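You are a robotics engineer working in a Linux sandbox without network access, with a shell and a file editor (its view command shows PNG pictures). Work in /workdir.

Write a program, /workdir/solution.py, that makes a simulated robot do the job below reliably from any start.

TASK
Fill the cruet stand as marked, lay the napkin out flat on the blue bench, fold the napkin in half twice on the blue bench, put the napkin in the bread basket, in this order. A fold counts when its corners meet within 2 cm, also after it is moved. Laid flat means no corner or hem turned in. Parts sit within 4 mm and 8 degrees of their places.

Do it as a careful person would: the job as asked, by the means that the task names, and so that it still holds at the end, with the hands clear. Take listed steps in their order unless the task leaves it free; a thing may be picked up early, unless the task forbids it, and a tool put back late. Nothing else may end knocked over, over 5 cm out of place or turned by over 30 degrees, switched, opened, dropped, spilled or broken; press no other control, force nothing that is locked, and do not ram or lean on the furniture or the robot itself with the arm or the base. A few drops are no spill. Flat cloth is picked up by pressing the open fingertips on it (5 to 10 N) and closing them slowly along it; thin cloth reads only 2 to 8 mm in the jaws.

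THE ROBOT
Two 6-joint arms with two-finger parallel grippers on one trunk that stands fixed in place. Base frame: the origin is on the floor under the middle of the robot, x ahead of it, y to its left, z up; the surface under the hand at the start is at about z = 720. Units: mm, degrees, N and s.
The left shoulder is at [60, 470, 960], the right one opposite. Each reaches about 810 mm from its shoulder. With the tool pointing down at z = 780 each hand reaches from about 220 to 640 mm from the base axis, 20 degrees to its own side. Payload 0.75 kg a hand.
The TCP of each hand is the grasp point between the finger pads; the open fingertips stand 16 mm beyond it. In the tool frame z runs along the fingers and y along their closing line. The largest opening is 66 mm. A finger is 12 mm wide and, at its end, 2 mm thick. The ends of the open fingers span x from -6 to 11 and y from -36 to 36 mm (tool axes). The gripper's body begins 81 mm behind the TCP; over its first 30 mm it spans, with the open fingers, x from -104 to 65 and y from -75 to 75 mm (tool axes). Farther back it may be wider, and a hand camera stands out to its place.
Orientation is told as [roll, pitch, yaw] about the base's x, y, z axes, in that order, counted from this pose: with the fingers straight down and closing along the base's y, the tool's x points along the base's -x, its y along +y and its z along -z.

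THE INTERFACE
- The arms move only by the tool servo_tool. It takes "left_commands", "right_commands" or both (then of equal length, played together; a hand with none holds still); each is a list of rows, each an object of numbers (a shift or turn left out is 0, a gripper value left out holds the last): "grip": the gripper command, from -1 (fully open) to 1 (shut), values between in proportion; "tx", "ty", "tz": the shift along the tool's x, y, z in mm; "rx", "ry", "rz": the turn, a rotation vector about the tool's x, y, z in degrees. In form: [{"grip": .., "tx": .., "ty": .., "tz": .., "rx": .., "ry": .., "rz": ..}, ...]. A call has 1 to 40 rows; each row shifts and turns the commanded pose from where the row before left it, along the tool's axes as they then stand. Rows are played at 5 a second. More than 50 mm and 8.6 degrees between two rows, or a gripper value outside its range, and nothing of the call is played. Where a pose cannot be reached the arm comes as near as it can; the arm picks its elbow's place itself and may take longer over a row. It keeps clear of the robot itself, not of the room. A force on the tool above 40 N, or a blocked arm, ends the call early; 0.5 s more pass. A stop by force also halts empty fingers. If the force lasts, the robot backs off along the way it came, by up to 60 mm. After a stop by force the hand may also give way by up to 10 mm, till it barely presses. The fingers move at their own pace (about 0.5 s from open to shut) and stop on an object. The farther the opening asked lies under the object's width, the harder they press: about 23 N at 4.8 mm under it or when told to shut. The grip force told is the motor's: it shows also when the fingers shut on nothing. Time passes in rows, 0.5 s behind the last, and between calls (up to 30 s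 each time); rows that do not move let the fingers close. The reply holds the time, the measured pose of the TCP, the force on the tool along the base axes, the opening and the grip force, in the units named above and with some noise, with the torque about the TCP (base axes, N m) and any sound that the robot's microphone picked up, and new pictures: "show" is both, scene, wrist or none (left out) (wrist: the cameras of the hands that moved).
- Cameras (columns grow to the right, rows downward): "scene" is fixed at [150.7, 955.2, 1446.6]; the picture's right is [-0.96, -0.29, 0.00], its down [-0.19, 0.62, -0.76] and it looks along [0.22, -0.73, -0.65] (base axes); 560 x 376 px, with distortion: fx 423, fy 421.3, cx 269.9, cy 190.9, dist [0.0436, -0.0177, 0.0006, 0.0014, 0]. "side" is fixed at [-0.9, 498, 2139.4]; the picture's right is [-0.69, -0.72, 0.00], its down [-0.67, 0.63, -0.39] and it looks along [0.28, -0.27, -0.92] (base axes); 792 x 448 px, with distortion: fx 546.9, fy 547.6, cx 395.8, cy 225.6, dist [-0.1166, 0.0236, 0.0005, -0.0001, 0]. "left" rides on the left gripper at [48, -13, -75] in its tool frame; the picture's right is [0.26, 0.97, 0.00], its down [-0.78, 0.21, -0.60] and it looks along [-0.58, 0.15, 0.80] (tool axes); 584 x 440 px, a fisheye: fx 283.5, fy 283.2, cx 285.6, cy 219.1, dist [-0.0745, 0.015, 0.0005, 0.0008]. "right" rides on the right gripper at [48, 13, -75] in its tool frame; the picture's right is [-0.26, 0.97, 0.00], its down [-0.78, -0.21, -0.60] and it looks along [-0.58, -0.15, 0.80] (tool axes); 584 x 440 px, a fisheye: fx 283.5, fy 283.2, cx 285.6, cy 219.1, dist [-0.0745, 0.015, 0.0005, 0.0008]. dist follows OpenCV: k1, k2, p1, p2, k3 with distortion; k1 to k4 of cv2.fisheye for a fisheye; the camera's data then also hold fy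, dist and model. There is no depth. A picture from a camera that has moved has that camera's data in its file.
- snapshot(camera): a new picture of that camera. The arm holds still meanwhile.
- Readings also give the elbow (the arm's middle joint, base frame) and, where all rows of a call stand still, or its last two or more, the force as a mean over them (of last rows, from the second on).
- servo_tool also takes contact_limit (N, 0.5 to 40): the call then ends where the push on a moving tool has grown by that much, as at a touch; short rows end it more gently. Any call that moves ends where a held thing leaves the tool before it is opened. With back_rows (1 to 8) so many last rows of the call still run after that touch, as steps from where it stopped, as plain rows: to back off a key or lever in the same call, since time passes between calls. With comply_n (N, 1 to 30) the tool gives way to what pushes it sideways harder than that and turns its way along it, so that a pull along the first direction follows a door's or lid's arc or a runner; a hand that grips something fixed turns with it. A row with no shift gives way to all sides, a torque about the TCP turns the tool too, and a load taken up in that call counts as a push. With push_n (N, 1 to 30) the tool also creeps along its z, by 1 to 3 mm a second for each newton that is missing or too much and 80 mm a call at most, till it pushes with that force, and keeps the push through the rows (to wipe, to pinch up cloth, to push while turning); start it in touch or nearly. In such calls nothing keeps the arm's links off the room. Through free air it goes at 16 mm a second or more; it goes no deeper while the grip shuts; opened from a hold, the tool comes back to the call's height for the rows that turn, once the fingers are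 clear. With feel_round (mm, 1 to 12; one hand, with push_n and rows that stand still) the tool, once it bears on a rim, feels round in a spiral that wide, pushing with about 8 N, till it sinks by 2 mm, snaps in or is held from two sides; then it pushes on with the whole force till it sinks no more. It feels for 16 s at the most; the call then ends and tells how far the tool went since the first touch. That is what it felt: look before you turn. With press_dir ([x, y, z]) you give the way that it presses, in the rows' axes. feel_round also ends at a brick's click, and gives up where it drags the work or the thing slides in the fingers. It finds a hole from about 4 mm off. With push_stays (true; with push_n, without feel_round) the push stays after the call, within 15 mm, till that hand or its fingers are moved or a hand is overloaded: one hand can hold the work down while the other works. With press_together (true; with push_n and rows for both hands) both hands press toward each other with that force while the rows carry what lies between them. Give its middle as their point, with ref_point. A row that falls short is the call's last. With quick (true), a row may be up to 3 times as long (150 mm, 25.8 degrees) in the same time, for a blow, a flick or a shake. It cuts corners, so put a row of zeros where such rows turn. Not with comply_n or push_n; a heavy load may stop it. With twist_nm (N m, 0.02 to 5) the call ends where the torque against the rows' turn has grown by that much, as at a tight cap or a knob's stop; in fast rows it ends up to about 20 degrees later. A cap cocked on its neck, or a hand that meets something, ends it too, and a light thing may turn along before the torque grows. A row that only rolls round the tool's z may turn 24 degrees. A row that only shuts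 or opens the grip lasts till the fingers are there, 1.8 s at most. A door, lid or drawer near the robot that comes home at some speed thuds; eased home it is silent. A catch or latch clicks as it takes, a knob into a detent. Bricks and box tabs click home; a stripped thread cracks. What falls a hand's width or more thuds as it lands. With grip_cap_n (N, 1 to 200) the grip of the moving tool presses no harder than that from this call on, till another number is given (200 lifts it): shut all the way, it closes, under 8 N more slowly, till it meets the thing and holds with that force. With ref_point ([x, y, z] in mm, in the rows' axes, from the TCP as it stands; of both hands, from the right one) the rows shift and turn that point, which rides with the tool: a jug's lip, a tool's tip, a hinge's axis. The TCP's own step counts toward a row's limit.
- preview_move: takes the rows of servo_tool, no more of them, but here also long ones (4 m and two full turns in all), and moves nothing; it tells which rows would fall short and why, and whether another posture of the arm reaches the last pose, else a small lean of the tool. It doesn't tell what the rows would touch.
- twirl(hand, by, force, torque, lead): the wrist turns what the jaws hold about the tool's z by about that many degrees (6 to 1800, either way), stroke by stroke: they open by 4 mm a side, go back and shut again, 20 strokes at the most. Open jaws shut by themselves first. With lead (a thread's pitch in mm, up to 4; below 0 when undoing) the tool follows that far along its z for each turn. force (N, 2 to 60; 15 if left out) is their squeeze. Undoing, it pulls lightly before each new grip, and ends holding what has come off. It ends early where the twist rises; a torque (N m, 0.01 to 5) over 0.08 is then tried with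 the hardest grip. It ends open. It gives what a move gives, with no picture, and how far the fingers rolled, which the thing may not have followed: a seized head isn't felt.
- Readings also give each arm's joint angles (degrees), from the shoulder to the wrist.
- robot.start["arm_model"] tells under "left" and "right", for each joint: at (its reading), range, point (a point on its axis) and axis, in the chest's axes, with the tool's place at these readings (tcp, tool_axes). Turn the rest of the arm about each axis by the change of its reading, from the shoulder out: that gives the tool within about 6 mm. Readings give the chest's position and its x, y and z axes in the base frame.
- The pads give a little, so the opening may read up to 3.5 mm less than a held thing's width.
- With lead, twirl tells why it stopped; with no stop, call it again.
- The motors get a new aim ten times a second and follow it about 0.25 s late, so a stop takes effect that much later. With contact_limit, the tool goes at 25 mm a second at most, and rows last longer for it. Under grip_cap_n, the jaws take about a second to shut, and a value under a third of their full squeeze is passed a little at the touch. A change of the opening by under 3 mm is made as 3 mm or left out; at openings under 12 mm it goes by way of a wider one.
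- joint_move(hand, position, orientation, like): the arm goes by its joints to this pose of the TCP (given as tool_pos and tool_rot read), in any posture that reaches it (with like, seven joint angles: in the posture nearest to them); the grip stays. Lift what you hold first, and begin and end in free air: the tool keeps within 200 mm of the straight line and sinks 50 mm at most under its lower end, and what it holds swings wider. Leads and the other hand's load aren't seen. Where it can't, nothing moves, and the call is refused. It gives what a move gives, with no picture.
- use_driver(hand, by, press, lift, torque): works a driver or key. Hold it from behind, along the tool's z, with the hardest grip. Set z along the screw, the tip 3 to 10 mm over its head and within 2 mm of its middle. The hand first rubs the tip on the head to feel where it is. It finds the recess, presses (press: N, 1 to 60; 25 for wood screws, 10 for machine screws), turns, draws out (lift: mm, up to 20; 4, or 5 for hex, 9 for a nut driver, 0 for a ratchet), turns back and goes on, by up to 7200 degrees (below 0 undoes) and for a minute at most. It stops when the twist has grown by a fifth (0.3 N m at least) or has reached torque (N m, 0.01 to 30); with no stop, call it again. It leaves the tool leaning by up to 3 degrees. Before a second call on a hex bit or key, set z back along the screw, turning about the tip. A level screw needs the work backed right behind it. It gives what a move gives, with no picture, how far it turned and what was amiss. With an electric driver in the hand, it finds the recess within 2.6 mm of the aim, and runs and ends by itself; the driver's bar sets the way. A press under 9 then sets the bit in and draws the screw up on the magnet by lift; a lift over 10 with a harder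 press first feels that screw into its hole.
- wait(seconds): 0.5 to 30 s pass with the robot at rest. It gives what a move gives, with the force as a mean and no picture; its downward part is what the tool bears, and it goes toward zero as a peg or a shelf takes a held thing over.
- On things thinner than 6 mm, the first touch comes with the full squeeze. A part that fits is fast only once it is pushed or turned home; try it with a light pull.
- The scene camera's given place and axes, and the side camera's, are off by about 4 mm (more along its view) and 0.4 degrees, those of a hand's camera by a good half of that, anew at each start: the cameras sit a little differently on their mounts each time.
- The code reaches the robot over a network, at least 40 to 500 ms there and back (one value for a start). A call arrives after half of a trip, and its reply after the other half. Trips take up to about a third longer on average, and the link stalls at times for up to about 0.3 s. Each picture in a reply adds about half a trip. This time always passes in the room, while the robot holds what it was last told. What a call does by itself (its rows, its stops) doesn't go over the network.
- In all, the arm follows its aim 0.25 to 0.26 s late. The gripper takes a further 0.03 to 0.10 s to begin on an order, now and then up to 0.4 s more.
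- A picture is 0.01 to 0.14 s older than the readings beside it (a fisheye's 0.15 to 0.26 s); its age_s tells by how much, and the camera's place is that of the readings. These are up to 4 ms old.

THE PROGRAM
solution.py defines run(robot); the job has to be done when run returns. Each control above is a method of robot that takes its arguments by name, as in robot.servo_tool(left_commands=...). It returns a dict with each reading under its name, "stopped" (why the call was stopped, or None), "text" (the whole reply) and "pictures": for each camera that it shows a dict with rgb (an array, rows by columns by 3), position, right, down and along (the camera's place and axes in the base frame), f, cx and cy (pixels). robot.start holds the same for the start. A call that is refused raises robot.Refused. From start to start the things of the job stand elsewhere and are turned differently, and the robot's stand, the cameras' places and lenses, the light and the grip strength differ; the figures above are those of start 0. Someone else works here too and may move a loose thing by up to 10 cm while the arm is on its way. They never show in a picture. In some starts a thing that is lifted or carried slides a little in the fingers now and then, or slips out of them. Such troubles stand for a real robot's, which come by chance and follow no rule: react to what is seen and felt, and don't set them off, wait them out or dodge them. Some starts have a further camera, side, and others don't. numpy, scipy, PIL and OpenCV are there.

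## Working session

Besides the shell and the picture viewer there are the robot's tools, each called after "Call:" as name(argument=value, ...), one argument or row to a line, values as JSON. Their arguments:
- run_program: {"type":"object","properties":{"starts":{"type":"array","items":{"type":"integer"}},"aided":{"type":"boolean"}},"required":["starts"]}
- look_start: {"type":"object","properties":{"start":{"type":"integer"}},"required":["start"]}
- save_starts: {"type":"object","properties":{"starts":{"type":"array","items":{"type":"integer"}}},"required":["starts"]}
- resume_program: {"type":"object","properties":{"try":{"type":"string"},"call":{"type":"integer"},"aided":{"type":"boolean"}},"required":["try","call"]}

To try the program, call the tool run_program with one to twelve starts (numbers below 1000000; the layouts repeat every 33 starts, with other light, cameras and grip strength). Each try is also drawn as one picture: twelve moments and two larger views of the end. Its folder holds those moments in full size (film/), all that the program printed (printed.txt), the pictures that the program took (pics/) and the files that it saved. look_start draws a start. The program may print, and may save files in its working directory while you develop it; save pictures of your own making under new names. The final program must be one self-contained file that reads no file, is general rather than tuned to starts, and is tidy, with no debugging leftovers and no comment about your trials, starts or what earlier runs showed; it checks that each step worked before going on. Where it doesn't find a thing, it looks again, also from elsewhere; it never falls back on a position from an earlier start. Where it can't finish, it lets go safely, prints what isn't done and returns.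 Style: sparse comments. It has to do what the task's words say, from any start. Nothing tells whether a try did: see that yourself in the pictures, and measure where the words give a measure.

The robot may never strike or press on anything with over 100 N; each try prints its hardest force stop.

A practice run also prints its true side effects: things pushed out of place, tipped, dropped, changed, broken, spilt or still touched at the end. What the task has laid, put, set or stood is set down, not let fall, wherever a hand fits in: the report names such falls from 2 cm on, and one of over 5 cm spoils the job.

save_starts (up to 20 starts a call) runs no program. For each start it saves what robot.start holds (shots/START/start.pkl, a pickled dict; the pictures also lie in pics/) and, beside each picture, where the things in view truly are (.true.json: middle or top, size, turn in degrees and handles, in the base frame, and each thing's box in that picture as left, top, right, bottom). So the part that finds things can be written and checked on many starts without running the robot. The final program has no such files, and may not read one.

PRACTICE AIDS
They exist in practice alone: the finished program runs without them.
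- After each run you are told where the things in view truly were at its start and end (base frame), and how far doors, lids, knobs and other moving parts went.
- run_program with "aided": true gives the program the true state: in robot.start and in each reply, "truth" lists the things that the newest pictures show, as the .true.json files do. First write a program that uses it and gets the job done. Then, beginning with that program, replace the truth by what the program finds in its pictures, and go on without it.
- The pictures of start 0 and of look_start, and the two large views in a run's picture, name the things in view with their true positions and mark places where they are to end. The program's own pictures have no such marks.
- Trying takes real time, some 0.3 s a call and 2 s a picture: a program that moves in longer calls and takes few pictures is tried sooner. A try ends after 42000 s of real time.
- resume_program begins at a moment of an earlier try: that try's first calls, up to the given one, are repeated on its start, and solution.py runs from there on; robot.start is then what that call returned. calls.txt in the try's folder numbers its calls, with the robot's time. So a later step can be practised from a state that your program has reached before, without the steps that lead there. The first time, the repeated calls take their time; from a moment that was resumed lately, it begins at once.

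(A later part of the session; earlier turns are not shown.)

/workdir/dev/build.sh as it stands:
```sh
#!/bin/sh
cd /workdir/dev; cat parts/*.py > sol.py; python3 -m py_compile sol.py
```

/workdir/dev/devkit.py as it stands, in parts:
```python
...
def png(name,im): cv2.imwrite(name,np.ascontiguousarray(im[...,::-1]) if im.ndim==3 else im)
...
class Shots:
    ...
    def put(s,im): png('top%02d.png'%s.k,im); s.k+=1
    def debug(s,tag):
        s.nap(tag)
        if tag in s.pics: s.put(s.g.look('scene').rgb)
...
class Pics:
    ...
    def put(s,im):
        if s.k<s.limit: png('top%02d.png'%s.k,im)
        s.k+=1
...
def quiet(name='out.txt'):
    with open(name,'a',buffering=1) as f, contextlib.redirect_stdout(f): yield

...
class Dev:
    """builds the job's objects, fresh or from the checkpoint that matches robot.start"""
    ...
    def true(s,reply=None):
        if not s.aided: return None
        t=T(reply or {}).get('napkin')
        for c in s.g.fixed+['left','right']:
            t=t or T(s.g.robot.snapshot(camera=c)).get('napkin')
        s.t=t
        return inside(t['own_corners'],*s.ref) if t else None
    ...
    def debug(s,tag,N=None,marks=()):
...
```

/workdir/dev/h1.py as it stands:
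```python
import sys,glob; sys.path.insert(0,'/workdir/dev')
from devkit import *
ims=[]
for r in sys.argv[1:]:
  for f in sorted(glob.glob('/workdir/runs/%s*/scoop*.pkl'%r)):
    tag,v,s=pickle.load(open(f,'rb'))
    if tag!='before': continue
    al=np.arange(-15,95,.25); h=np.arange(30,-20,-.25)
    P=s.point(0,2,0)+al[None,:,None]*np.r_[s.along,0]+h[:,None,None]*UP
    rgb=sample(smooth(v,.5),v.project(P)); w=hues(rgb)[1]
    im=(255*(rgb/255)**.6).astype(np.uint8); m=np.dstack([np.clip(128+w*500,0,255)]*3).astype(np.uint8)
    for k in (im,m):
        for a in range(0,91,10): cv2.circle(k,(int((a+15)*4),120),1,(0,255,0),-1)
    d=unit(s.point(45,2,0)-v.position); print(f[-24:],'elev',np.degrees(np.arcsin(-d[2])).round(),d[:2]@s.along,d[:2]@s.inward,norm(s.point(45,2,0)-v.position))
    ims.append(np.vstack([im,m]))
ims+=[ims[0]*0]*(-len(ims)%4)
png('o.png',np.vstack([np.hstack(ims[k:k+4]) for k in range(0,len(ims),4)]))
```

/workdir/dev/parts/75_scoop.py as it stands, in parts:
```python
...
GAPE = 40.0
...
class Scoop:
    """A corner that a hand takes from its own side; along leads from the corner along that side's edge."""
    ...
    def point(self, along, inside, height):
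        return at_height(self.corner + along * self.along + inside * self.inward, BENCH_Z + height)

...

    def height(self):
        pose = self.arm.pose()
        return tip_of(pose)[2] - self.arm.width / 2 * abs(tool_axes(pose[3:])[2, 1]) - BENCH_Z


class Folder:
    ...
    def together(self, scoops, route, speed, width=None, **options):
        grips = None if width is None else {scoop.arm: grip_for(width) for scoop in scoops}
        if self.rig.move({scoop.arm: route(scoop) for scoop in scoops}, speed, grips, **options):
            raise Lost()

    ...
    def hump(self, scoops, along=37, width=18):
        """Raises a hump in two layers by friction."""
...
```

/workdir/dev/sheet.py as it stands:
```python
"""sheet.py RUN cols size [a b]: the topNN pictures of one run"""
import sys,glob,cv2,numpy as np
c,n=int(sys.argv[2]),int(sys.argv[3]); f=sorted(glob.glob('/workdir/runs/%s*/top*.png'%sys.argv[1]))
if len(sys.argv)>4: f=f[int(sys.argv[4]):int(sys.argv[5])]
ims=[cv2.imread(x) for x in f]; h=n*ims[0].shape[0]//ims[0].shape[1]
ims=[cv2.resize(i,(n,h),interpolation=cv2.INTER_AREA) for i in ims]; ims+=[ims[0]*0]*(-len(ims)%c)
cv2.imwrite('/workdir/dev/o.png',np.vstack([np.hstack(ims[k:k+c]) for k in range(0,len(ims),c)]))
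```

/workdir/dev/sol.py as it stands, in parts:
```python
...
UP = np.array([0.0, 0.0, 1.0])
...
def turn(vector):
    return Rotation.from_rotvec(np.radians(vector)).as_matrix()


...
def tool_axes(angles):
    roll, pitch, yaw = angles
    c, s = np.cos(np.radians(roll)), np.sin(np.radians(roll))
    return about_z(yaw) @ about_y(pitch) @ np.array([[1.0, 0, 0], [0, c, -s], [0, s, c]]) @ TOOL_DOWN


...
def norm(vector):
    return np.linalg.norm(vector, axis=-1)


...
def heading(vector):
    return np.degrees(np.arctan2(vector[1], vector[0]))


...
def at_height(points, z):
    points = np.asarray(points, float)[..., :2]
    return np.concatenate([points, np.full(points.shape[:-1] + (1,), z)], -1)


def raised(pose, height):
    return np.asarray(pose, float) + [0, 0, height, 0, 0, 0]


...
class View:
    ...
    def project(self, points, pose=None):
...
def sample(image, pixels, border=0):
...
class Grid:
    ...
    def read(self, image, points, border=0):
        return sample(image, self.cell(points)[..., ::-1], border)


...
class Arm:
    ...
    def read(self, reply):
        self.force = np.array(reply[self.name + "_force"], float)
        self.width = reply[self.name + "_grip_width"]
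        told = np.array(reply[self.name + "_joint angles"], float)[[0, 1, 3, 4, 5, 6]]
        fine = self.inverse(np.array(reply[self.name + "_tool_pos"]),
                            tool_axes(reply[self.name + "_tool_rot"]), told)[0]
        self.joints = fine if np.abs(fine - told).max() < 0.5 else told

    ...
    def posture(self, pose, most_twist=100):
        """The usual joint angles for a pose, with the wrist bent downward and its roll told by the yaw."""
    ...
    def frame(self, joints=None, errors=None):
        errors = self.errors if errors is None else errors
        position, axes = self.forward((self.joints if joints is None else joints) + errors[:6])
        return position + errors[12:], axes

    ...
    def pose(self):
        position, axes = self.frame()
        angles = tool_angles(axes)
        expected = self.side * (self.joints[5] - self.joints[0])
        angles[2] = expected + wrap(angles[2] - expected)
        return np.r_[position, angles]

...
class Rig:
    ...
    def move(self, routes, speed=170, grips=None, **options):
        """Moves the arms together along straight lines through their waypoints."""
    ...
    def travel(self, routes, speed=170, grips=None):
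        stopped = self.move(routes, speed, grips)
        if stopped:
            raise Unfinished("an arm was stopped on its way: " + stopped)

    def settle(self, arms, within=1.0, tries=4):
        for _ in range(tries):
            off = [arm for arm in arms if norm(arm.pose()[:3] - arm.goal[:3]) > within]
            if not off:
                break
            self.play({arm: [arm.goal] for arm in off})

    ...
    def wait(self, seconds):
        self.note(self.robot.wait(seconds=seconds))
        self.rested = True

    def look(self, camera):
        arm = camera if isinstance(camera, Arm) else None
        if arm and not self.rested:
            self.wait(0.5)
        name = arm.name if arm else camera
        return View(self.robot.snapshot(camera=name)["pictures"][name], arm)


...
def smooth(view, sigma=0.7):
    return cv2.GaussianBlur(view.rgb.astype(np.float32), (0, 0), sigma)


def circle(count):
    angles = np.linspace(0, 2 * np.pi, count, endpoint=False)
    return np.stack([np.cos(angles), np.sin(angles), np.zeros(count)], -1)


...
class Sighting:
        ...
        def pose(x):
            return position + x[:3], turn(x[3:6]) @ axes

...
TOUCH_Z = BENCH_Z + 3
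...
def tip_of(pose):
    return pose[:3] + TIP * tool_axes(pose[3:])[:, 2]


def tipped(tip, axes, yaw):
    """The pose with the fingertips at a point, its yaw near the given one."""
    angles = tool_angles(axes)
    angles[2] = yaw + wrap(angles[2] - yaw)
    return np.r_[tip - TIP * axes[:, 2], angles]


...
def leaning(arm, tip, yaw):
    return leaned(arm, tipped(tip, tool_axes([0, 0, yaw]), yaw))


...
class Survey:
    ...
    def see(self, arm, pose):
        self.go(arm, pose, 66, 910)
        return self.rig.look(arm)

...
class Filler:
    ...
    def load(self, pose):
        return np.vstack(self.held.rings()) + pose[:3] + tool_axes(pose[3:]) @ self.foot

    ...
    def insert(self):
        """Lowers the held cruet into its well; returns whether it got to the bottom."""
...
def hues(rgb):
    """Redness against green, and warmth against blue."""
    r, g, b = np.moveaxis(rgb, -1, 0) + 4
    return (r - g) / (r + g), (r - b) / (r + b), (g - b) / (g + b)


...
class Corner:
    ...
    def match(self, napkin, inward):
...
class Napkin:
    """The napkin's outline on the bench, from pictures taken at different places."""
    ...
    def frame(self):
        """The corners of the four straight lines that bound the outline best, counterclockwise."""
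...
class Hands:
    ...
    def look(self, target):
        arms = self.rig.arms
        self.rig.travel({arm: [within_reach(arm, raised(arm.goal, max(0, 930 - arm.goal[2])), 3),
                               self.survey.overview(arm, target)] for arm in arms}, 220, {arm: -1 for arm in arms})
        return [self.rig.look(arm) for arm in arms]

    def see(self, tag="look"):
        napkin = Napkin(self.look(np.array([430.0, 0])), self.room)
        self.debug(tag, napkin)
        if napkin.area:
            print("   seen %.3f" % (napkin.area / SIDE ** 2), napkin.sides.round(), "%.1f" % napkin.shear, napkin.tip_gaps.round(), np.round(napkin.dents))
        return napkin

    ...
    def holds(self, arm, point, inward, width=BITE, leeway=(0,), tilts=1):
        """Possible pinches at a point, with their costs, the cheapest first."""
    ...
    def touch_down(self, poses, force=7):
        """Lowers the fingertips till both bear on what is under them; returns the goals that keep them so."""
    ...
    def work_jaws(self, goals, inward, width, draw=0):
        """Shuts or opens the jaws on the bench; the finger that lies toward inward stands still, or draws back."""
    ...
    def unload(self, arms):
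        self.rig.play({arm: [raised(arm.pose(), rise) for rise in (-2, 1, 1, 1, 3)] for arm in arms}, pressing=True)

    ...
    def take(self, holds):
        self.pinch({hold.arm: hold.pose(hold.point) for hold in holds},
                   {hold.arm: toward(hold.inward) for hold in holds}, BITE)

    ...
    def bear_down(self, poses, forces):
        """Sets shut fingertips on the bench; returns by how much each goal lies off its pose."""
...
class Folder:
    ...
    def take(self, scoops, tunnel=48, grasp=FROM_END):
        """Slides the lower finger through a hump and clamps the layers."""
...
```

```bash
cd /workdir; cat > solution.py <<'E'
import sys; sys.path.insert(0,'/workdir/dev')
from devkit import *
def run(robot):
    D=Dev(robot); g,S,M,F,H,K=D.g,D.S,D.M,D.F,D.H,D.K
    D.zooms=True
    with quiet(): N=H.see('look')
    tip,u,b=max(N.tips,key=lambda t:t[2]); print('tip',tip,u,b); d=b/2-5
    arm=g.left if tip[1]>0 else g.right
    hold=H.holds(arm,tip+(d+31)*u,heading(u))[0][1]
    def rel(tag):
        oc=D.true(); p=tip_of(arm.pose()); k=np.argmin(norm(oc[:,:2]-p[:2])); print(tag,'corner-tip: in %.0f up %.0f'%((oc[k]-p)[:2]@u,(oc[k]-p)[2]),arm.width)
        v=g.look(arm); m=np.clip(v.project(p),110,[474,330]).astype(int); D.put(cv2.resize(v.rgb[m[1]-110:m[1]+110,m[0]-110:m[0]+110],(520,520),interpolation=cv2.INTER_CUBIC),tag)
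    H.take([hold]); rel('pinched')
    g.move({arm:[hold.pose(hold.shut,35)]},80); g.wait(1); rel('lifted')
    p=hold.pose(hold.shut,35)
    t=tipped(tip_of(p),turn(30*np.cross(UP,np.r_[u,0]))@tool_axes(p[3:]),p[5]); print(arm.posture(t)[1])
    g.move({arm:[t]},80); g.wait(1); rel('tilted')
    g.move({arm:[hold.pose(hold.shut,16),hold.pose(hold.shut+30*u,8),hold.pose(hold.shut+40*u,2)]},50); rel('down')
    goals=H.touch_down({arm:hold.pose(hold.shut+40*u,0)},4)
    H.work_jaws(goals,{arm:u},49,45); H.unload([arm]); g.travel({arm:[raised(arm.pose(),70)]})
    N=H.see('look'); print([int(t[2]) for t in N.tips])
E
sh dev/build.sh
```

```text
(no output)
```

Call:
resume_program(
  try="057_start8",
  call=382,
  aided=true,
)

```text
start 8: the program ran to its end; ended at 557 s after 42 calls; force stops 0; side effects: cs basket was pushed out of place; picture: runs/085_start8/film.png
truly, at the start (base frame, mm): cruet stand middle [321.0, 403.0, 798.0], turned -84.0 degrees; oil flask middle [387.0, 566.0, 783.0], turned 9.0 degrees; vinegar flask middle [448.0, 458.0, 783.0], turned -168.0 degrees; salt shaker middle [500.0, 372.0, 752.0], turned 114.0 degrees; pepper shaker middle [546.0, 271.0, 752.0], turned 164.0 degrees; toothpick pot middle [487.0, 537.0, 753.0], turned 34.0 degrees; napkin middle [419.0, 93.0, 740.0], its own corners [[357.0, 101.0, 721.0], [449.0, 6.0, 721.0], [428.0, 176.0, 748.0], [354.0, 200.0, 721.0]], 20% lying open; blue bench top [490.0, 110.0, 720.0], turned -90.0 degrees; bread basket top [405.0, -210.0, 726.0], turned -90.0 degrees; bread basket middle [405.0, -210.0, 735.0], turned -90.0 degrees
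truly, at the end (base frame, mm): cruet stand middle [320.0, 403.0, 798.0], turned -84.0 degrees; oil flask middle [343.0, 450.0, 791.0], turned -19.0 degrees; vinegar flask middle [351.0, 364.0, 791.0], turned -156.0 degrees; salt shaker middle [276.0, 455.0, 760.0], turned 82.0 degrees; pepper shaker middle [290.0, 345.0, 760.0], turned -162.0 degrees; toothpick pot middle [283.0, 399.0, 761.0], turned 58.0 degrees; napkin middle [438.0, -73.0, 722.0], its own corners [[272.0, -233.0, 723.0], [541.0, -188.0, 721.0], [610.0, 82.0, 721.0], [283.0, 93.0, 723.0]], 89% lying open; blue bench top [490.0, 110.0, 720.0], turned -90.0 degrees; bread basket top [407.0, -373.0, 726.0], turned -90.0 degrees; bread basket middle [407.0, -373.0, 735.0], turned -90.0 degrees
tip [ 535.1 -185. ] [-0.7  0.7] 47.59144462132622
pinch [(2.1, array([ 485.7, -133.2,  720.4]))]
pinched corner-tip: in -30 up 1 2.1
lifted corner-tip: in -2 up -32 2.1
13.825554335717783
tilted corner-tip: in -8 up -30 2.1
down corner-tip: in -35 up -2 2.1
 554 pic5 look [[278, -233, 3], [547, -186, 1], [614, 85, 1], [287, 93, 3]] 0.89 top 30 shear -10.9 298 301
   seen 0.921 [292. 334. 342. 332.] -0.8 [36. 60.  9.  8.] [48. 15.]
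[77, 115, 12, 16]
```

```bash
cd /workdir/dev; python3 sheet.py 085 3 400
```

```text
(no output)
```

View /workdir/dev/o.png

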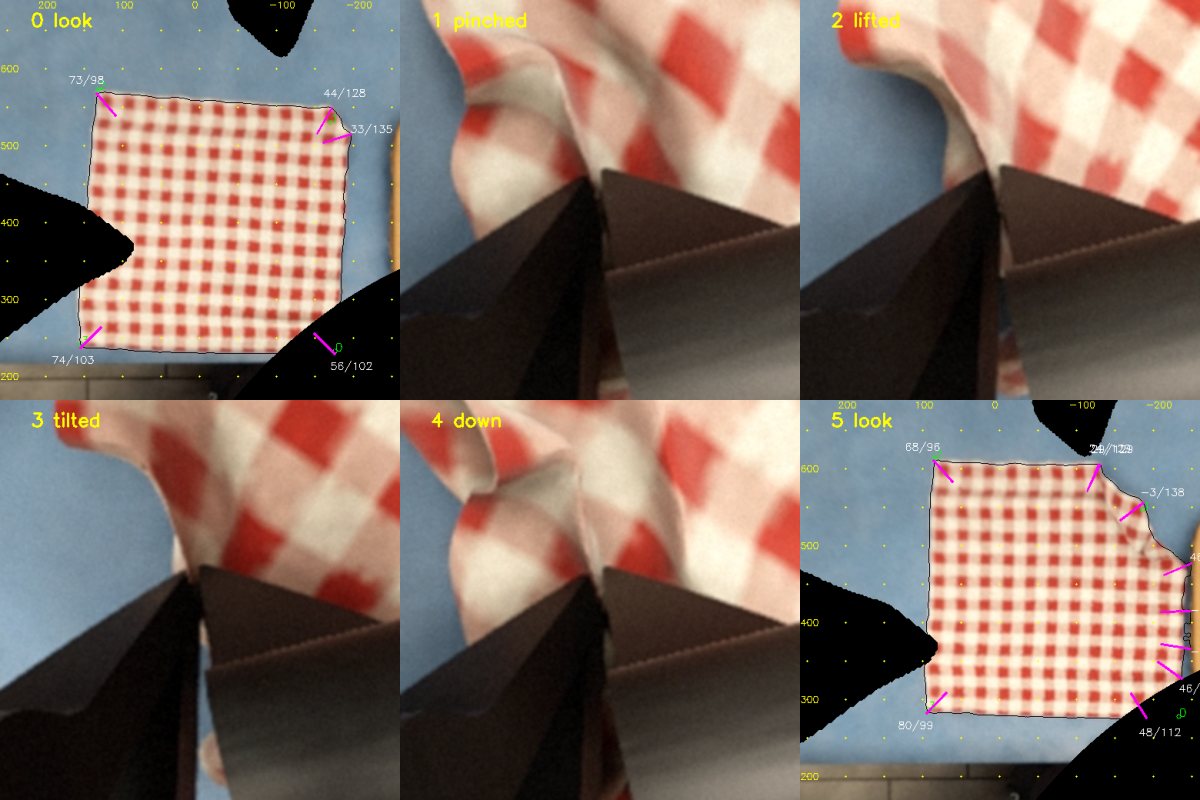

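```bash
cd /workdir; cat > solution.py <<'E'
import sys; sys.path.insert(0,'/workdir/dev')
from devkit import *
def run(robot):
    D=Dev(robot); g,S,M,F,H,K=D.g,D.S,D.M,D.F,D.H,D.K
    with quiet(): N=H.see('look')
    for ins in (30,14):
        tip,u,b=max(N.tips,key=lambda t:t[2]); print('tip',tip,u,b); d=b/2-5
        arm=g.left if tip[1]>0 else g.right
        def rel(tag):
            oc=D.true(); p=tip_of(arm.pose()); k=np.argmin(norm(oc[:,:2]-p[:2])); print(tag,'corner-tip: in %.0f up %.0f'%((oc[k]-p)[:2]@u,(oc[k]-p)[2]),arm.width)
            v=g.look(arm); m=np.clip(v.project(p),110,[474,330]).astype(int); D.put(cv2.resize(v.rgb[m[1]-110:m[1]+110,m[0]-110:m[0]+110],(520,520),interpolation=cv2.INTER_CUBIC),tag)
        p=tip+ins*u; yaw=heading(u)+90; r=heading(p-arm.shoulder[:2]); yaw=r+(yaw-r+90)%180-90
        at=lambda k: leaning(arm,at_height(p+k*u,TOUCH_Z),yaw)
        off=H.bear_down({arm:at(0)},4)[arm]; rel('down')
        g.move({arm:[at(55)+off]},50,pressing=True); rel('in')
        g.move({arm:[at(-10)+off]},50,pressing=True); rel('out')
        H.unload([arm]); g.travel({arm:[raised(arm.pose(),70)]})
        N=H.see('look'); print([int(t[2]) for t in N.tips])
E
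sh dev/build.sh
```

```text
(no output)
```

Call:
resume_program(
  try="057_start8",
  call=382,
  aided=true,
)

```text
start 8: the program ran to its end; ended at 564 s after 52 calls; force stops 0; side effects: cs basket was pushed out of place; picture: runs/086_start8/film.png
truly, at the start (base frame, mm): cruet stand middle [321.0, 403.0, 798.0], turned -84.0 degrees; oil flask middle [387.0, 566.0, 783.0], turned 9.0 degrees; vinegar flask middle [448.0, 458.0, 783.0], turned -168.0 degrees; salt shaker middle [500.0, 372.0, 752.0], turned 114.0 degrees; pepper shaker middle [546.0, 271.0, 752.0], turned 164.0 degrees; toothpick pot middle [487.0, 537.0, 753.0], turned 34.0 degrees; napkin middle [419.0, 93.0, 740.0], its own corners [[357.0, 101.0, 721.0], [449.0, 6.0, 721.0], [428.0, 176.0, 748.0], [354.0, 200.0, 721.0]], 20% lying open; blue bench top [490.0, 110.0, 720.0], turned -90.0 degrees; bread basket top [405.0, -210.0, 726.0], turned -90.0 degrees; bread basket middle [405.0, -210.0, 735.0], turned -90.0 degrees
truly, at the end (base frame, mm): cruet stand middle [320.0, 403.0, 798.0], turned -84.0 degrees; oil flask middle [343.0, 450.0, 791.0], turned -19.0 degrees; vinegar flask middle [351.0, 364.0, 791.0], turned -156.0 degrees; salt shaker middle [276.0, 455.0, 760.0], turned 82.0 degrees; pepper shaker middle [290.0, 345.0, 760.0], turned -162.0 degrees; toothpick pot middle [283.0, 399.0, 761.0], turned 58.0 degrees; napkin middle [399.0, -26.0, 721.0], its own corners [[226.0, -180.0, 724.0], [537.0, -175.0, 721.0], [571.0, 132.0, 721.0], [244.0, 145.0, 723.0]], 98% lying open; blue bench top [490.0, 110.0, 720.0], turned -90.0 degrees; bread basket top [407.0, -373.0, 726.0], turned -90.0 degrees; bread basket middle [407.0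, -373.0, 735.0], turned -90.0 degrees
tip [ 536.2 -184.5] [-0.7  0.7] 45.43018956012281
down corner-tip: in -14 up 1 0.0
in corner-tip: in -16 up 1 0.0
out corner-tip: in -13 up 1 0.0
 538 pic4 look [[230, -177, 4], [536, -171, 1], [573, 133, 1], [244, 151, 3]] 0.97 top 10 shear -3.6 318 317
   seen 1.005 [326. 334. 331. 335.] -0.5 [ 5. 17.  3.  6.] [12.  3.]
[10, 30, 13, 14]
tip [ 548.4 -179.2] [-0.7  0.7] 30.474888851397168
down corner-tip: in 1 up 0 0.0
in corner-tip: in 1 up -0 0.0
out corner-tip: in 1 up -0 0.0
 561 pic8 look [[232, -181, 4], [543, -173, 1], [574, 134, 1], [247, 145, 3]] 0.98 top 9 shear -4.0 319 317
   seen 1.009 [333. 334. 328. 334.] -0.4 [ 6. 17.  3.  5.] [12.  4.]
[12, 29, 14, 14]
```

```bash
cd /workdir/dev; python3 sheet.py 086 4 350 1 9
```

```text
(no output)
```

View /workdir/dev/o.png

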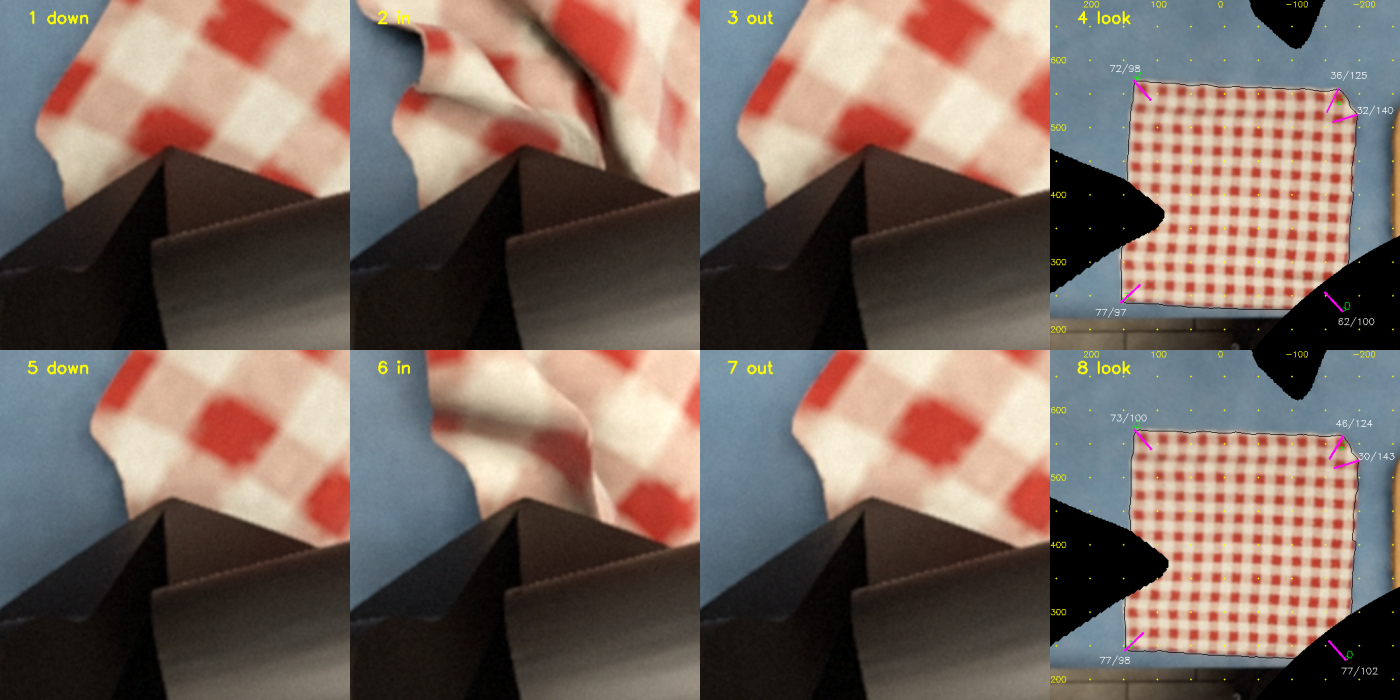

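```bash
cd /workdir/dev; ls ../runs/*/scoop*.pkl; python3 h1.py 084
```

```text
../runs/084_start8/scoop01.pkl
../runs/084_start8/scoop02.pkl
../runs/084_start8/scoop03.pkl
../runs/084_start8/scoop04.pkl
../runs/084_start8/scoop06.pkl
../runs/084_start8/scoop07.pkl
s/084_start8/scoop01.pkl elev 42.0 0.187663738097654 0.7174989500738574 111.68397244196665
s/084_start8/scoop02.pkl elev 45.0 0.1944972448832041 0.6787530400452594 116.30505507330142
s/084_start8/scoop06.pkl elev 50.0 -0.45380183696952814 0.45959974298265616 108.64583336523442
```

View /workdir/dev/o.png

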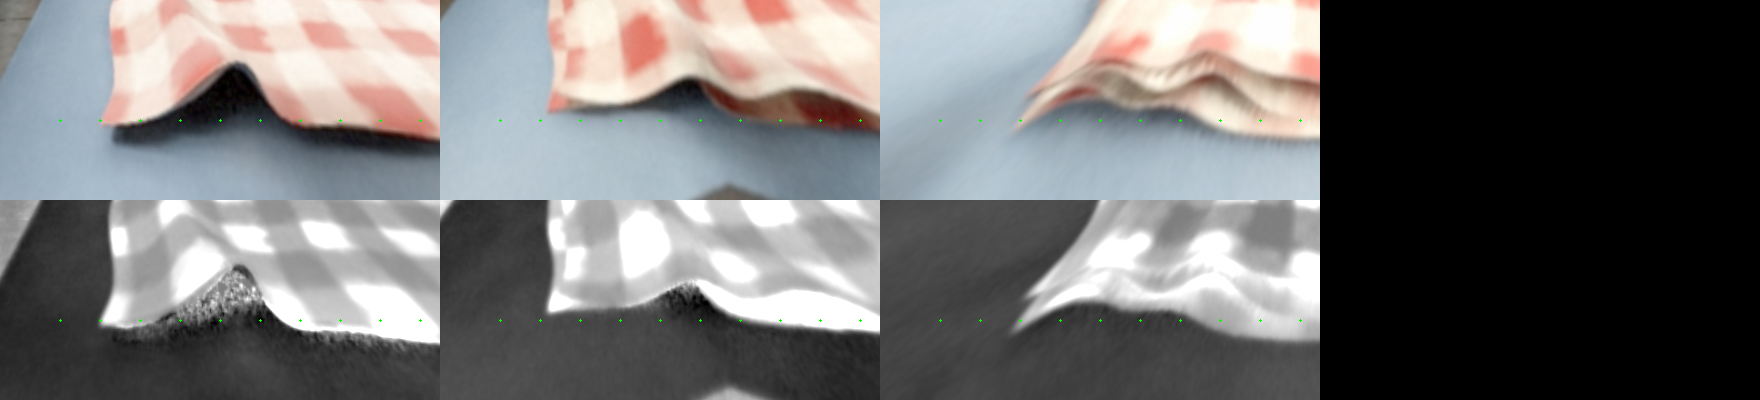

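```bash
cd /workdir/dev; python3 - <<'E'
import re
p='parts/75_scoop.py'; s=open(p).read()
s=s.replace('''    def height(self):
        pose''','''    def hem(self, view, places):
        """How high the cloth's lower edge appears at places along this side."""
        heights = np.arange(-14, 26, 0.5)
        points = self.point(0, 2, 0) + places[:, None, None] * np.r_[self.along, 0] + heights[:, None] * UP
        rgb = sample(smooth(view, 0.8), view.project(points))
        warm, lit = hues(rgb)[1], rgb.sum(-1) > 0.5 * np.median(rgb.sum(-1))
        middle = (np.median(warm[:, :6]) + np.percentile(warm[:, -12:][warm[:, -12:] > np.median(warm[:, :6]) + 0.06], 15)) / 2
        cloth = rgb[..., 0] - rgb[..., 2] > middle * (rgb[..., 0] + rgb[..., 2]) + 6
        cloth = ndimage.binary_opening(cloth, np.ones((1, 3)))
        return np.where(cloth.any(1), heights[cloth.argmax(1)], np.nan)

    def tunnel(self, view, nominal):
        """The place along this side where a finger finds the most room under the cloth, and that room."""
        places = np.arange(nominal - 55, nominal + 56.0)
        edge = self.hem(view, places)
        known = np.flatnonzero(~np.isnan(edge))
        if len(known) < 60:
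            return nominal, 0
        first = known[0] + np.argmin(edge[known[0]:known[0] + 12]) if known[0] or edge[0] > 15 else 0
        edge = ndimage.median_filter(np.interp(places, places[known], edge[known]), 3)[first:]
        rise = edge - ndimage.grey_opening(edge, 61, mode="nearest")
        room = ndimage.minimum_filter1d(rise, 11, mode="constant")
        best = np.argmax(room - 0.08 * np.abs(places[first:] - nominal))
        return places[first + best], room[best]

    def height(self):
        pose''')
s=s.replace("warm, lit = hues(rgb)[1], rgb.sum(-1) > 0.5 * np.median(rgb.sum(-1))","warm = hues(rgb)[1]")
open(p,'w').write(s)
E
sh build.sh
cat > h1.py <<'E'
import sys,glob; sys.path.insert(0,'/workdir/dev')
from devkit import *
ims=[]
for r in sys.argv[1:]:
  for f in sorted(glob.glob('/workdir/runs/%s*/scoop*.pkl'%r)):
    tag,v,s=pickle.load(open(f,'rb'))
    if not tag.startswith('before'): continue
    nom=float(tag[6:] or 44); a0=nom-55
    al=np.arange(a0,a0+110,.25); h=np.arange(30,-15,-.25)
    P=s.point(0,2,0)+al[None,:,None]*np.r_[s.along,0]+h[:,None,None]*UP
    rgb=sample(smooth(v,.5),v.project(P)); im=np.ascontiguousarray((255*(rgb/255)**.6).astype(np.uint8))
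    pl=np.arange(a0,a0+110,2.0)
    for a,e in zip(pl,s.hem(v,pl)):
        if e==e: cv2.circle(im,(int((a-a0)*4),int((30-e)*4)),1,(0,160,0),-1)
    t,room=s.tunnel(v,nom); cv2.line(im,(int((t-a0)*4),110),(int((t-a0)*4),179),(255,0,255),2)
    cv2.putText(im,'%s %s %d %.1f'%(f.split('/')[-2][:3]+f.split('/')[-2][9:],f[-6:-4],t,room),(2,174),0,.55,(255,255,0),2); ims.append(im)
ims+=[ims[0]*0]*(-len(ims)%3)
png('o.png',np.vstack([np.hstack(ims[k:k+3]) for k in range(0,len(ims),3)]))
E
python3 h1.py 084
cat > ../solution.py <<'E'
import sys; sys.path.insert(0,'/workdir/dev')
from devkit import *
def run(robot):
    D=Dev(robot); g,S,M,F,H,K=D.g,D.S,D.M,D.F,D.H,D.K; D.zooms=True
    with quiet(): N=H.see('look')
    k=np.argmax([t[2] for t in N.tips]); c=N.frame[k]; nb=max((N.frame[k-1],N.frame[(k+1)%4]),key=lambda p:abs(p[0]-c[0]))
    arm=g.left if c[1]>N.middle[1] else g.right; s=Scoop(arm,c,nb-c)
    def rel(tag):
        oc=D.true(); j=np.argmin(norm(oc[:,:2]-c)); print(tag,'along %.0f inside %.0f z %.0f'%((oc[j,:2]-c)@s.along,(oc[j,:2]-c)@s.inward,oc[j,2]-720))
        v=g.look(arm); m=np.clip(v.project(s.point(25,15,5)),140,[444,300]).astype(int); D.put(cv2.resize(v.rgb[m[1]-140:m[1]+140,m[0]-140:m[0]+140],(520,520),interpolation=cv2.INTER_CUBIC),tag)
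    K.hump([s],62); t=70
    K.together([s], lambda s: [s.pose(t, -5, 65, 0, -45, 46), s.pose(t, -14, 20, GAPE), s.pose(t, -14, 5, GAPE)], 120)
    g.settle([arm],1.5,3); K.together([s], lambda s: [s.pose(t, -14, -4, GAPE)], 20, pressing=True); fl=s.height()
    K.debug('before70',[s]); t,room=s.tunnel(g.look(arm),70); print(t,room)
    for back, inside, height in ((0, -12, 1), (1, -6, 0.5), (2, 0, 0.5), (3, 6, 0.5), (4, 13, 2), (6, 30, 6)):
        K.together([s], lambda s: [s.pose(t+2 - back, inside, fl + height, GAPE)], 40, pressing=True)
    rel('in')
    for a,i,h in ((50,34,8),(30,30,10),(10,26,10),(-20,20,10)):
        K.together([s],lambda s:[s.pose(a,i,h,GAPE)],35); rel('at%d'%a)
    K.together([s],lambda s:[s.pose(-30,0,70,GAPE)],80)
    N=H.see('look'); print([int(t[2]) for t in N.tips])
E
```

```text
(no output)
```

Call:
resume_program(
  try="057_start8",
  call=382,
  aided=true,
)

```text
start 8: the program ran to its end; ended at 570 s after 55 calls; force stops 1, the hardest at 45 N; side effects: cs basket was pushed out of place; picture: runs/087_start8/film.png
truly, at the start (base frame, mm): cruet stand middle [321.0, 403.0, 798.0], turned -84.0 degrees; oil flask middle [387.0, 566.0, 783.0], turned 9.0 degrees; vinegar flask middle [448.0, 458.0, 783.0], turned -168.0 degrees; salt shaker middle [500.0, 372.0, 752.0], turned 114.0 degrees; pepper shaker middle [546.0, 271.0, 752.0], turned 164.0 degrees; toothpick pot middle [487.0, 537.0, 753.0], turned 34.0 degrees; napkin middle [419.0, 93.0, 740.0], its own corners [[357.0, 101.0, 721.0], [449.0, 6.0, 721.0], [428.0, 176.0, 748.0], [354.0, 200.0, 721.0]], 20% lying open; blue bench top [490.0, 110.0, 720.0], turned -90.0 degrees; bread basket top [405.0, -210.0, 726.0], turned -90.0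 degrees; bread basket middle [405.0, -210.0, 735.0], turned -90.0 degrees
truly, at the end (base frame, mm): cruet stand middle [320.0, 403.0, 798.0], turned -84.0 degrees; oil flask middle [343.0, 450.0, 791.0], turned -19.0 degrees; vinegar flask middle [351.0, 364.0, 791.0], turned -156.0 degrees; salt shaker middle [276.0, 455.0, 760.0], turned 82.0 degrees; pepper shaker middle [290.0, 345.0, 760.0], turned -162.0 degrees; toothpick pot middle [283.0, 399.0, 761.0], turned 58.0 degrees; napkin middle [393.0, -24.0, 722.0], its own corners [[224.0, -178.0, 723.0], [509.0, -174.0, 721.0], [572.0, 126.0, 721.0], [240.0, 150.0, 723.0]], 95% lying open; blue bench top [490.0, 110.0, 720.0], turned -90.0 degrees; bread basket top [476.0, -406.0, 726.0], turned -91.0 degrees
OFF right 537.2 [ 474.9 -205.5  750.6   52.     0.   -21. ] [ 6.3  1.4 14.   1.3 -0.9 -0.2] -7 right joints allow a turn about the tool's z of: [230.0, -110.0]
OFF right 538.0 [ 474.9 -205.5  750.6   52.     0.   -21. ] [ 7.2  1.8 12.9  1.4 -1.5 -0. ] -7 right joints allow a turn about the tool's z of: [230.0, -110.0]
STOP right 539.2 stopped in row 1 (right hand): the force on the tool passed its limit at 45 N (the reading [-1.8 -2.1 30.7] [ 5.7  2.7 12.7]
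73.0 24.5
in along 32 inside 21 z 1
OFF right 551.5 [ 497.4 -158.6  753.6   52.     0.   -21. ] [ 3.5  2.3 10.8  1.1 -0.8  0. ] -4 right joints allow a turn about the tool's z of: [230.0, -120.0] / stops so far: 1, the hardest at 45 N
at50 along 32 inside 21 z 1
OFF right 554.1 [ 517.2 -163.7  755.6   52.     0.   -21. ] [-0.7  7.2  8.7  1.2 -0.   0.3] 1 right joints allow a turn about the tool's z of: [220.0, -120.0] / stops so far: 1, the hardest at 45 N
at30 along 32 inside 21 z 1
OFF right 556.9 [ 536.9 -168.7  755.6   52.     0.   -21. ] [0.2 4.4 7.9 0.8 0.1 0.7] 6 right joints allow a turn about the tool's z of: [210.0, -130.0] / stops so far: 1, the hardest at 45 N
at10 along 32 inside 21 z 1
OFF right 560.0 [ 566.6 -176.3  755.6   52.     0.   -21. ] [ 2.3  2.3  7.6  0.7 -0.1  0. ] 14 right joints allow a turn about the tool's z of: [210.0, -140.0] / stops so far: 1, the hardest at 45 N
at-20 along 32 inside 21 z 1
OFF right 563.1 [ 575.5 -196.8  815.6   52.     0.   -21. ] [ -4.7 -10.8 -25.4  -2.    0.2   0.1] 23 right joints allow a turn about the tool's z of: [200.0, -140.0] / stops so far: 1, the hardest at 45 N
 568 pic7 look [[230, -179, 3], [515, -172, 1], [575, 128, 1], [243, 150, 3]] 0.95 top 19 shear -5.3 309 316
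   seen 0.979 [308. 328. 335. 337.] -0.5 [ 5. 14.  5.  7.] [13.  4.]
[10, 29, 14, 14]
```

```bash
cd /workdir/dev; python3 h1.py 084 087; cp o.png o1.png; python3 sheet.py 087 3 440 2 8; python3 -c "
import cv2,numpy as np
cv2.imwrite('o.png',np.vstack([cv2.imread('o1.png'),cv2.imread('o.png')]))"
```

```text
(no output)
```

View /workdir/dev/o.png

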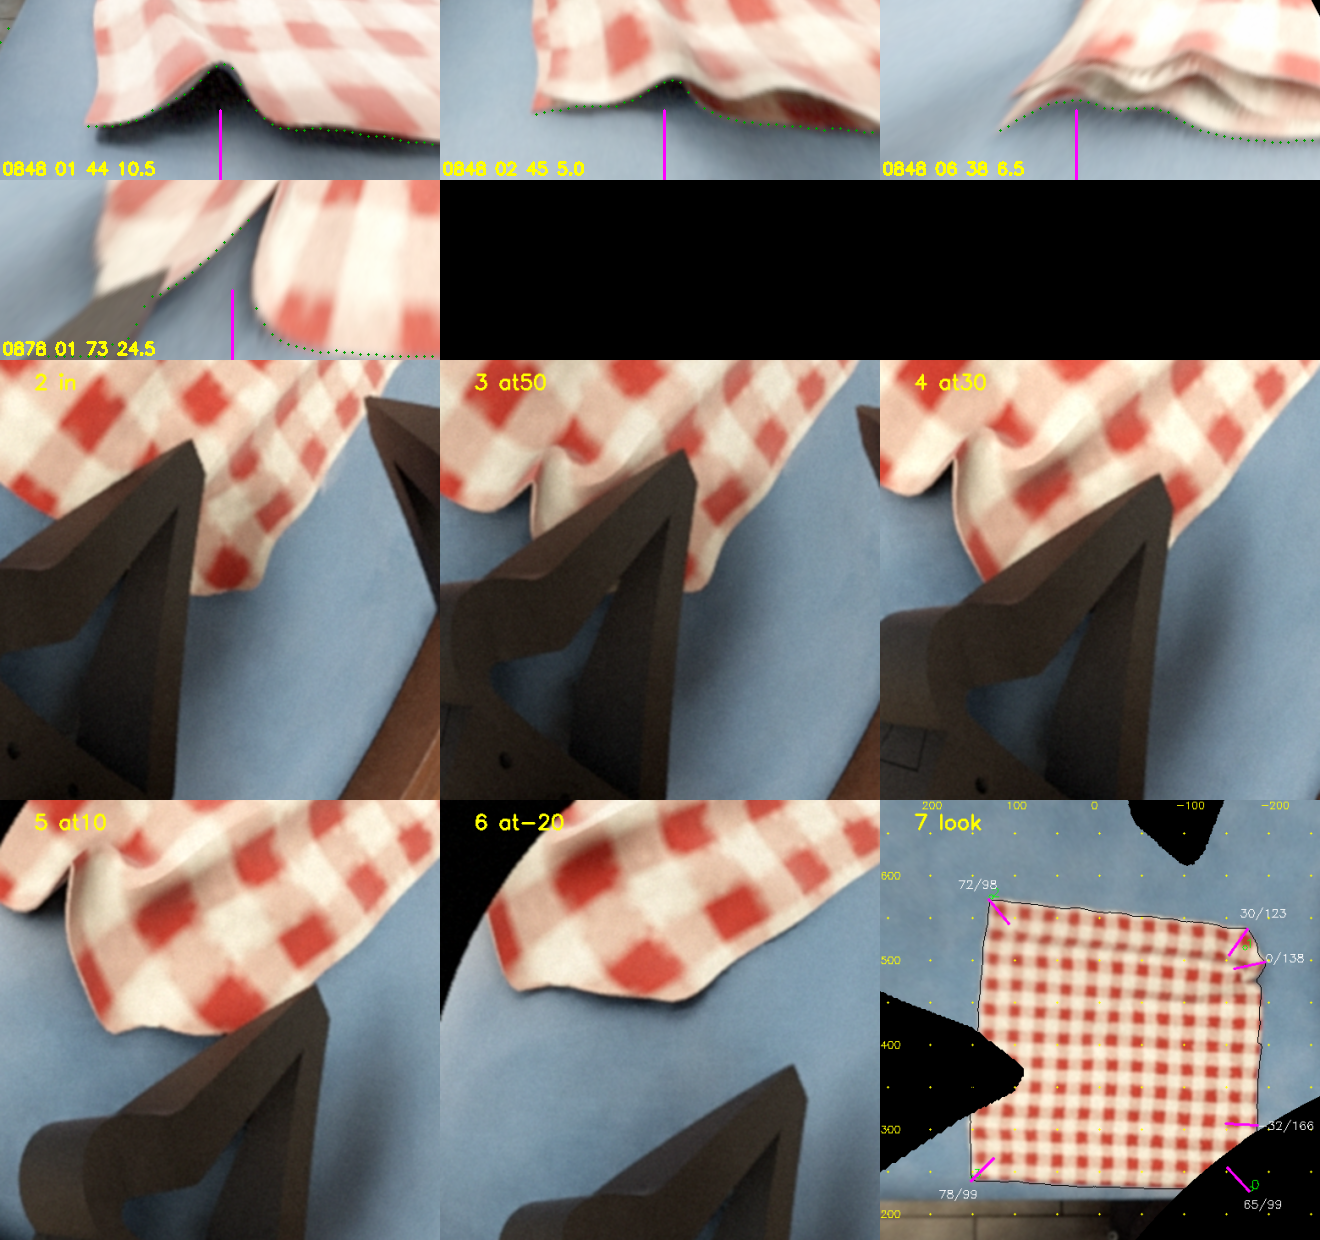

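```bash
cd /workdir/dev; cat > g11.py <<'E'
import sys,glob,re; sys.path.insert(0,'/workdir/dev')
from devkit import *
for d in sorted(sum([glob.glob('/workdir/runs/%s*'%r) for r in sys.argv[1:]],[])):
    if not os.path.exists(d+'/out.txt'): continue
    out=[]; oc=None
    for l in open(d+'/out.txt'):
        m=re.match(r' *\d+ pic(\d+) look (\[\[.*\]\]) ([\d.]+)',l)
        if m:
            oc=np.array(eval(m[2])); op=float(m[3]); s='%s:%.2f'%(m[1],op)
            if op>.85:
                N=Napkin(*[pickle.load(open(d+'/look%02d.pkl'%int(m[1]),'rb'))[k] for k in ('views','room')])
                depth=[]
                for p in oc:
                    t=min(N.tips,key=lambda t:norm(t[0]-p[:2])); k=(p[:2]-t[0])@t[1]
                    depth.append('.' if t[2]<24 and k<9 else 'T' if p[2]<3 else 'O')
                s+=''.join(depth)
            out.append(s)
        m=re.match(r'spread \[\(\[([-\d., ]+)\].*?\(\[([-\d., ]+)\].*?\] (-?1)',l)
        if m and oc is not None: out.append('(%s%s)'%(''.join(str(np.argmin(norm(oc[:,:2]-eval(m[k])))) for k in (1,2)),'+' if m[3]=='1' else '-'))
    if out: print(d[-11:],' '.join(out))
E
python3 g11.py 056 057
```

```text
/056_start0 0:0.25 1:0.24 2:0.32 (13-) 3:0.34 (10-) 4:0.56 (10+) 5:0.93.... (23-) 6:0.96.... (10+) 7:0.92.... (23-) 8:0.96....
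/056_start1 0:0.20 1:0.54 (21+) 2:0.98.... (30-) 3:0.88...T (01-) 4:0.95.... (32+) 5:0.97.... (01-) 6:0.94.... (32+) 7:0.94.... (01-) 8:0.97....
056_start12 0:0.25 1:0.43 (30-) 2:0.72 (21+) 3:0.96.... (30-) 4:0.94.... (21+) 5:0.93.... (30-) 6:0.93.... (21+) 7:0.96.... (30-) 8:0.98....
/056_start5 0:0.18 1:0.37 (13-) 2:0.57 (02-) 3:0.52 (03+) 4:0.91...T (12-) 5:0.95.... (03+) 6:0.97.... (12-) 7:0.94.... (03+) 8:0.97....
/057_start3 0:0.24 1:0.34 (23+) 2:0.32 (23+) 3:0.30 4:0.43 (21+) 5:0.44 (21+) 6:0.47 (01-) 7:0.70 (32+) 8:0.80 (01-) 9:0.90.... (32+) 10:0.87..T. (01-) 11:0.89.... (32+) 12:0.95.... (01-) 13:0.88.... (32+) 14:0.95.T.. (01-) 15:0.95.T.. (32+) 16:0.95.... (01-) 17:0.94.... (32+) 18:0.94.... (01-) 19:0.94...T (32+) 20:0.95...T (01-) 21:0.91...T (32+) 22:0.94T... (01-) 23:0.90...T (32+) 24:0.94...T (01-) 25:0.91.T.T (32+) 26:0.93.... (30-) 27:0.90O... (23-) 28:0.92.... (10+) 29:0.95.... (23-)
/057_start6 0:0.27 1:0.52 (30-) 2:0.75 (21+) 3:0.94O... (23-) 4:0.93O... (10+) 5:0.96O... (23-) 6:0.96O... (10+) 7:0.97....
/057_start8 0:0.20 1:0.42 (30-) 2:0.76 (21+) 3:0.97.T.. (30-) 4:0.97.T.. (23-) 5:0.95.T.. (30-) 6:0.94.T.. (23-) 7:0.96.T.. (30-) 8:0.96.T.. (30-) 9:0.93.T.. (23-) 10:0.94.T.. (10+) 11:0.77 (30-) 12:0.95.T.. (21+) 13:0.94.T.. (30-) 14:0.94.T.. (23-) 15:0.90..T. (10+) 16:0.94.O.. (23-) 17:0.96..T. (10+) 18:0.95.... (30-) 19:0.94.... (21+) 20:0.95.... (30-) 21:0.96.... (21+) 22:0.97....
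```

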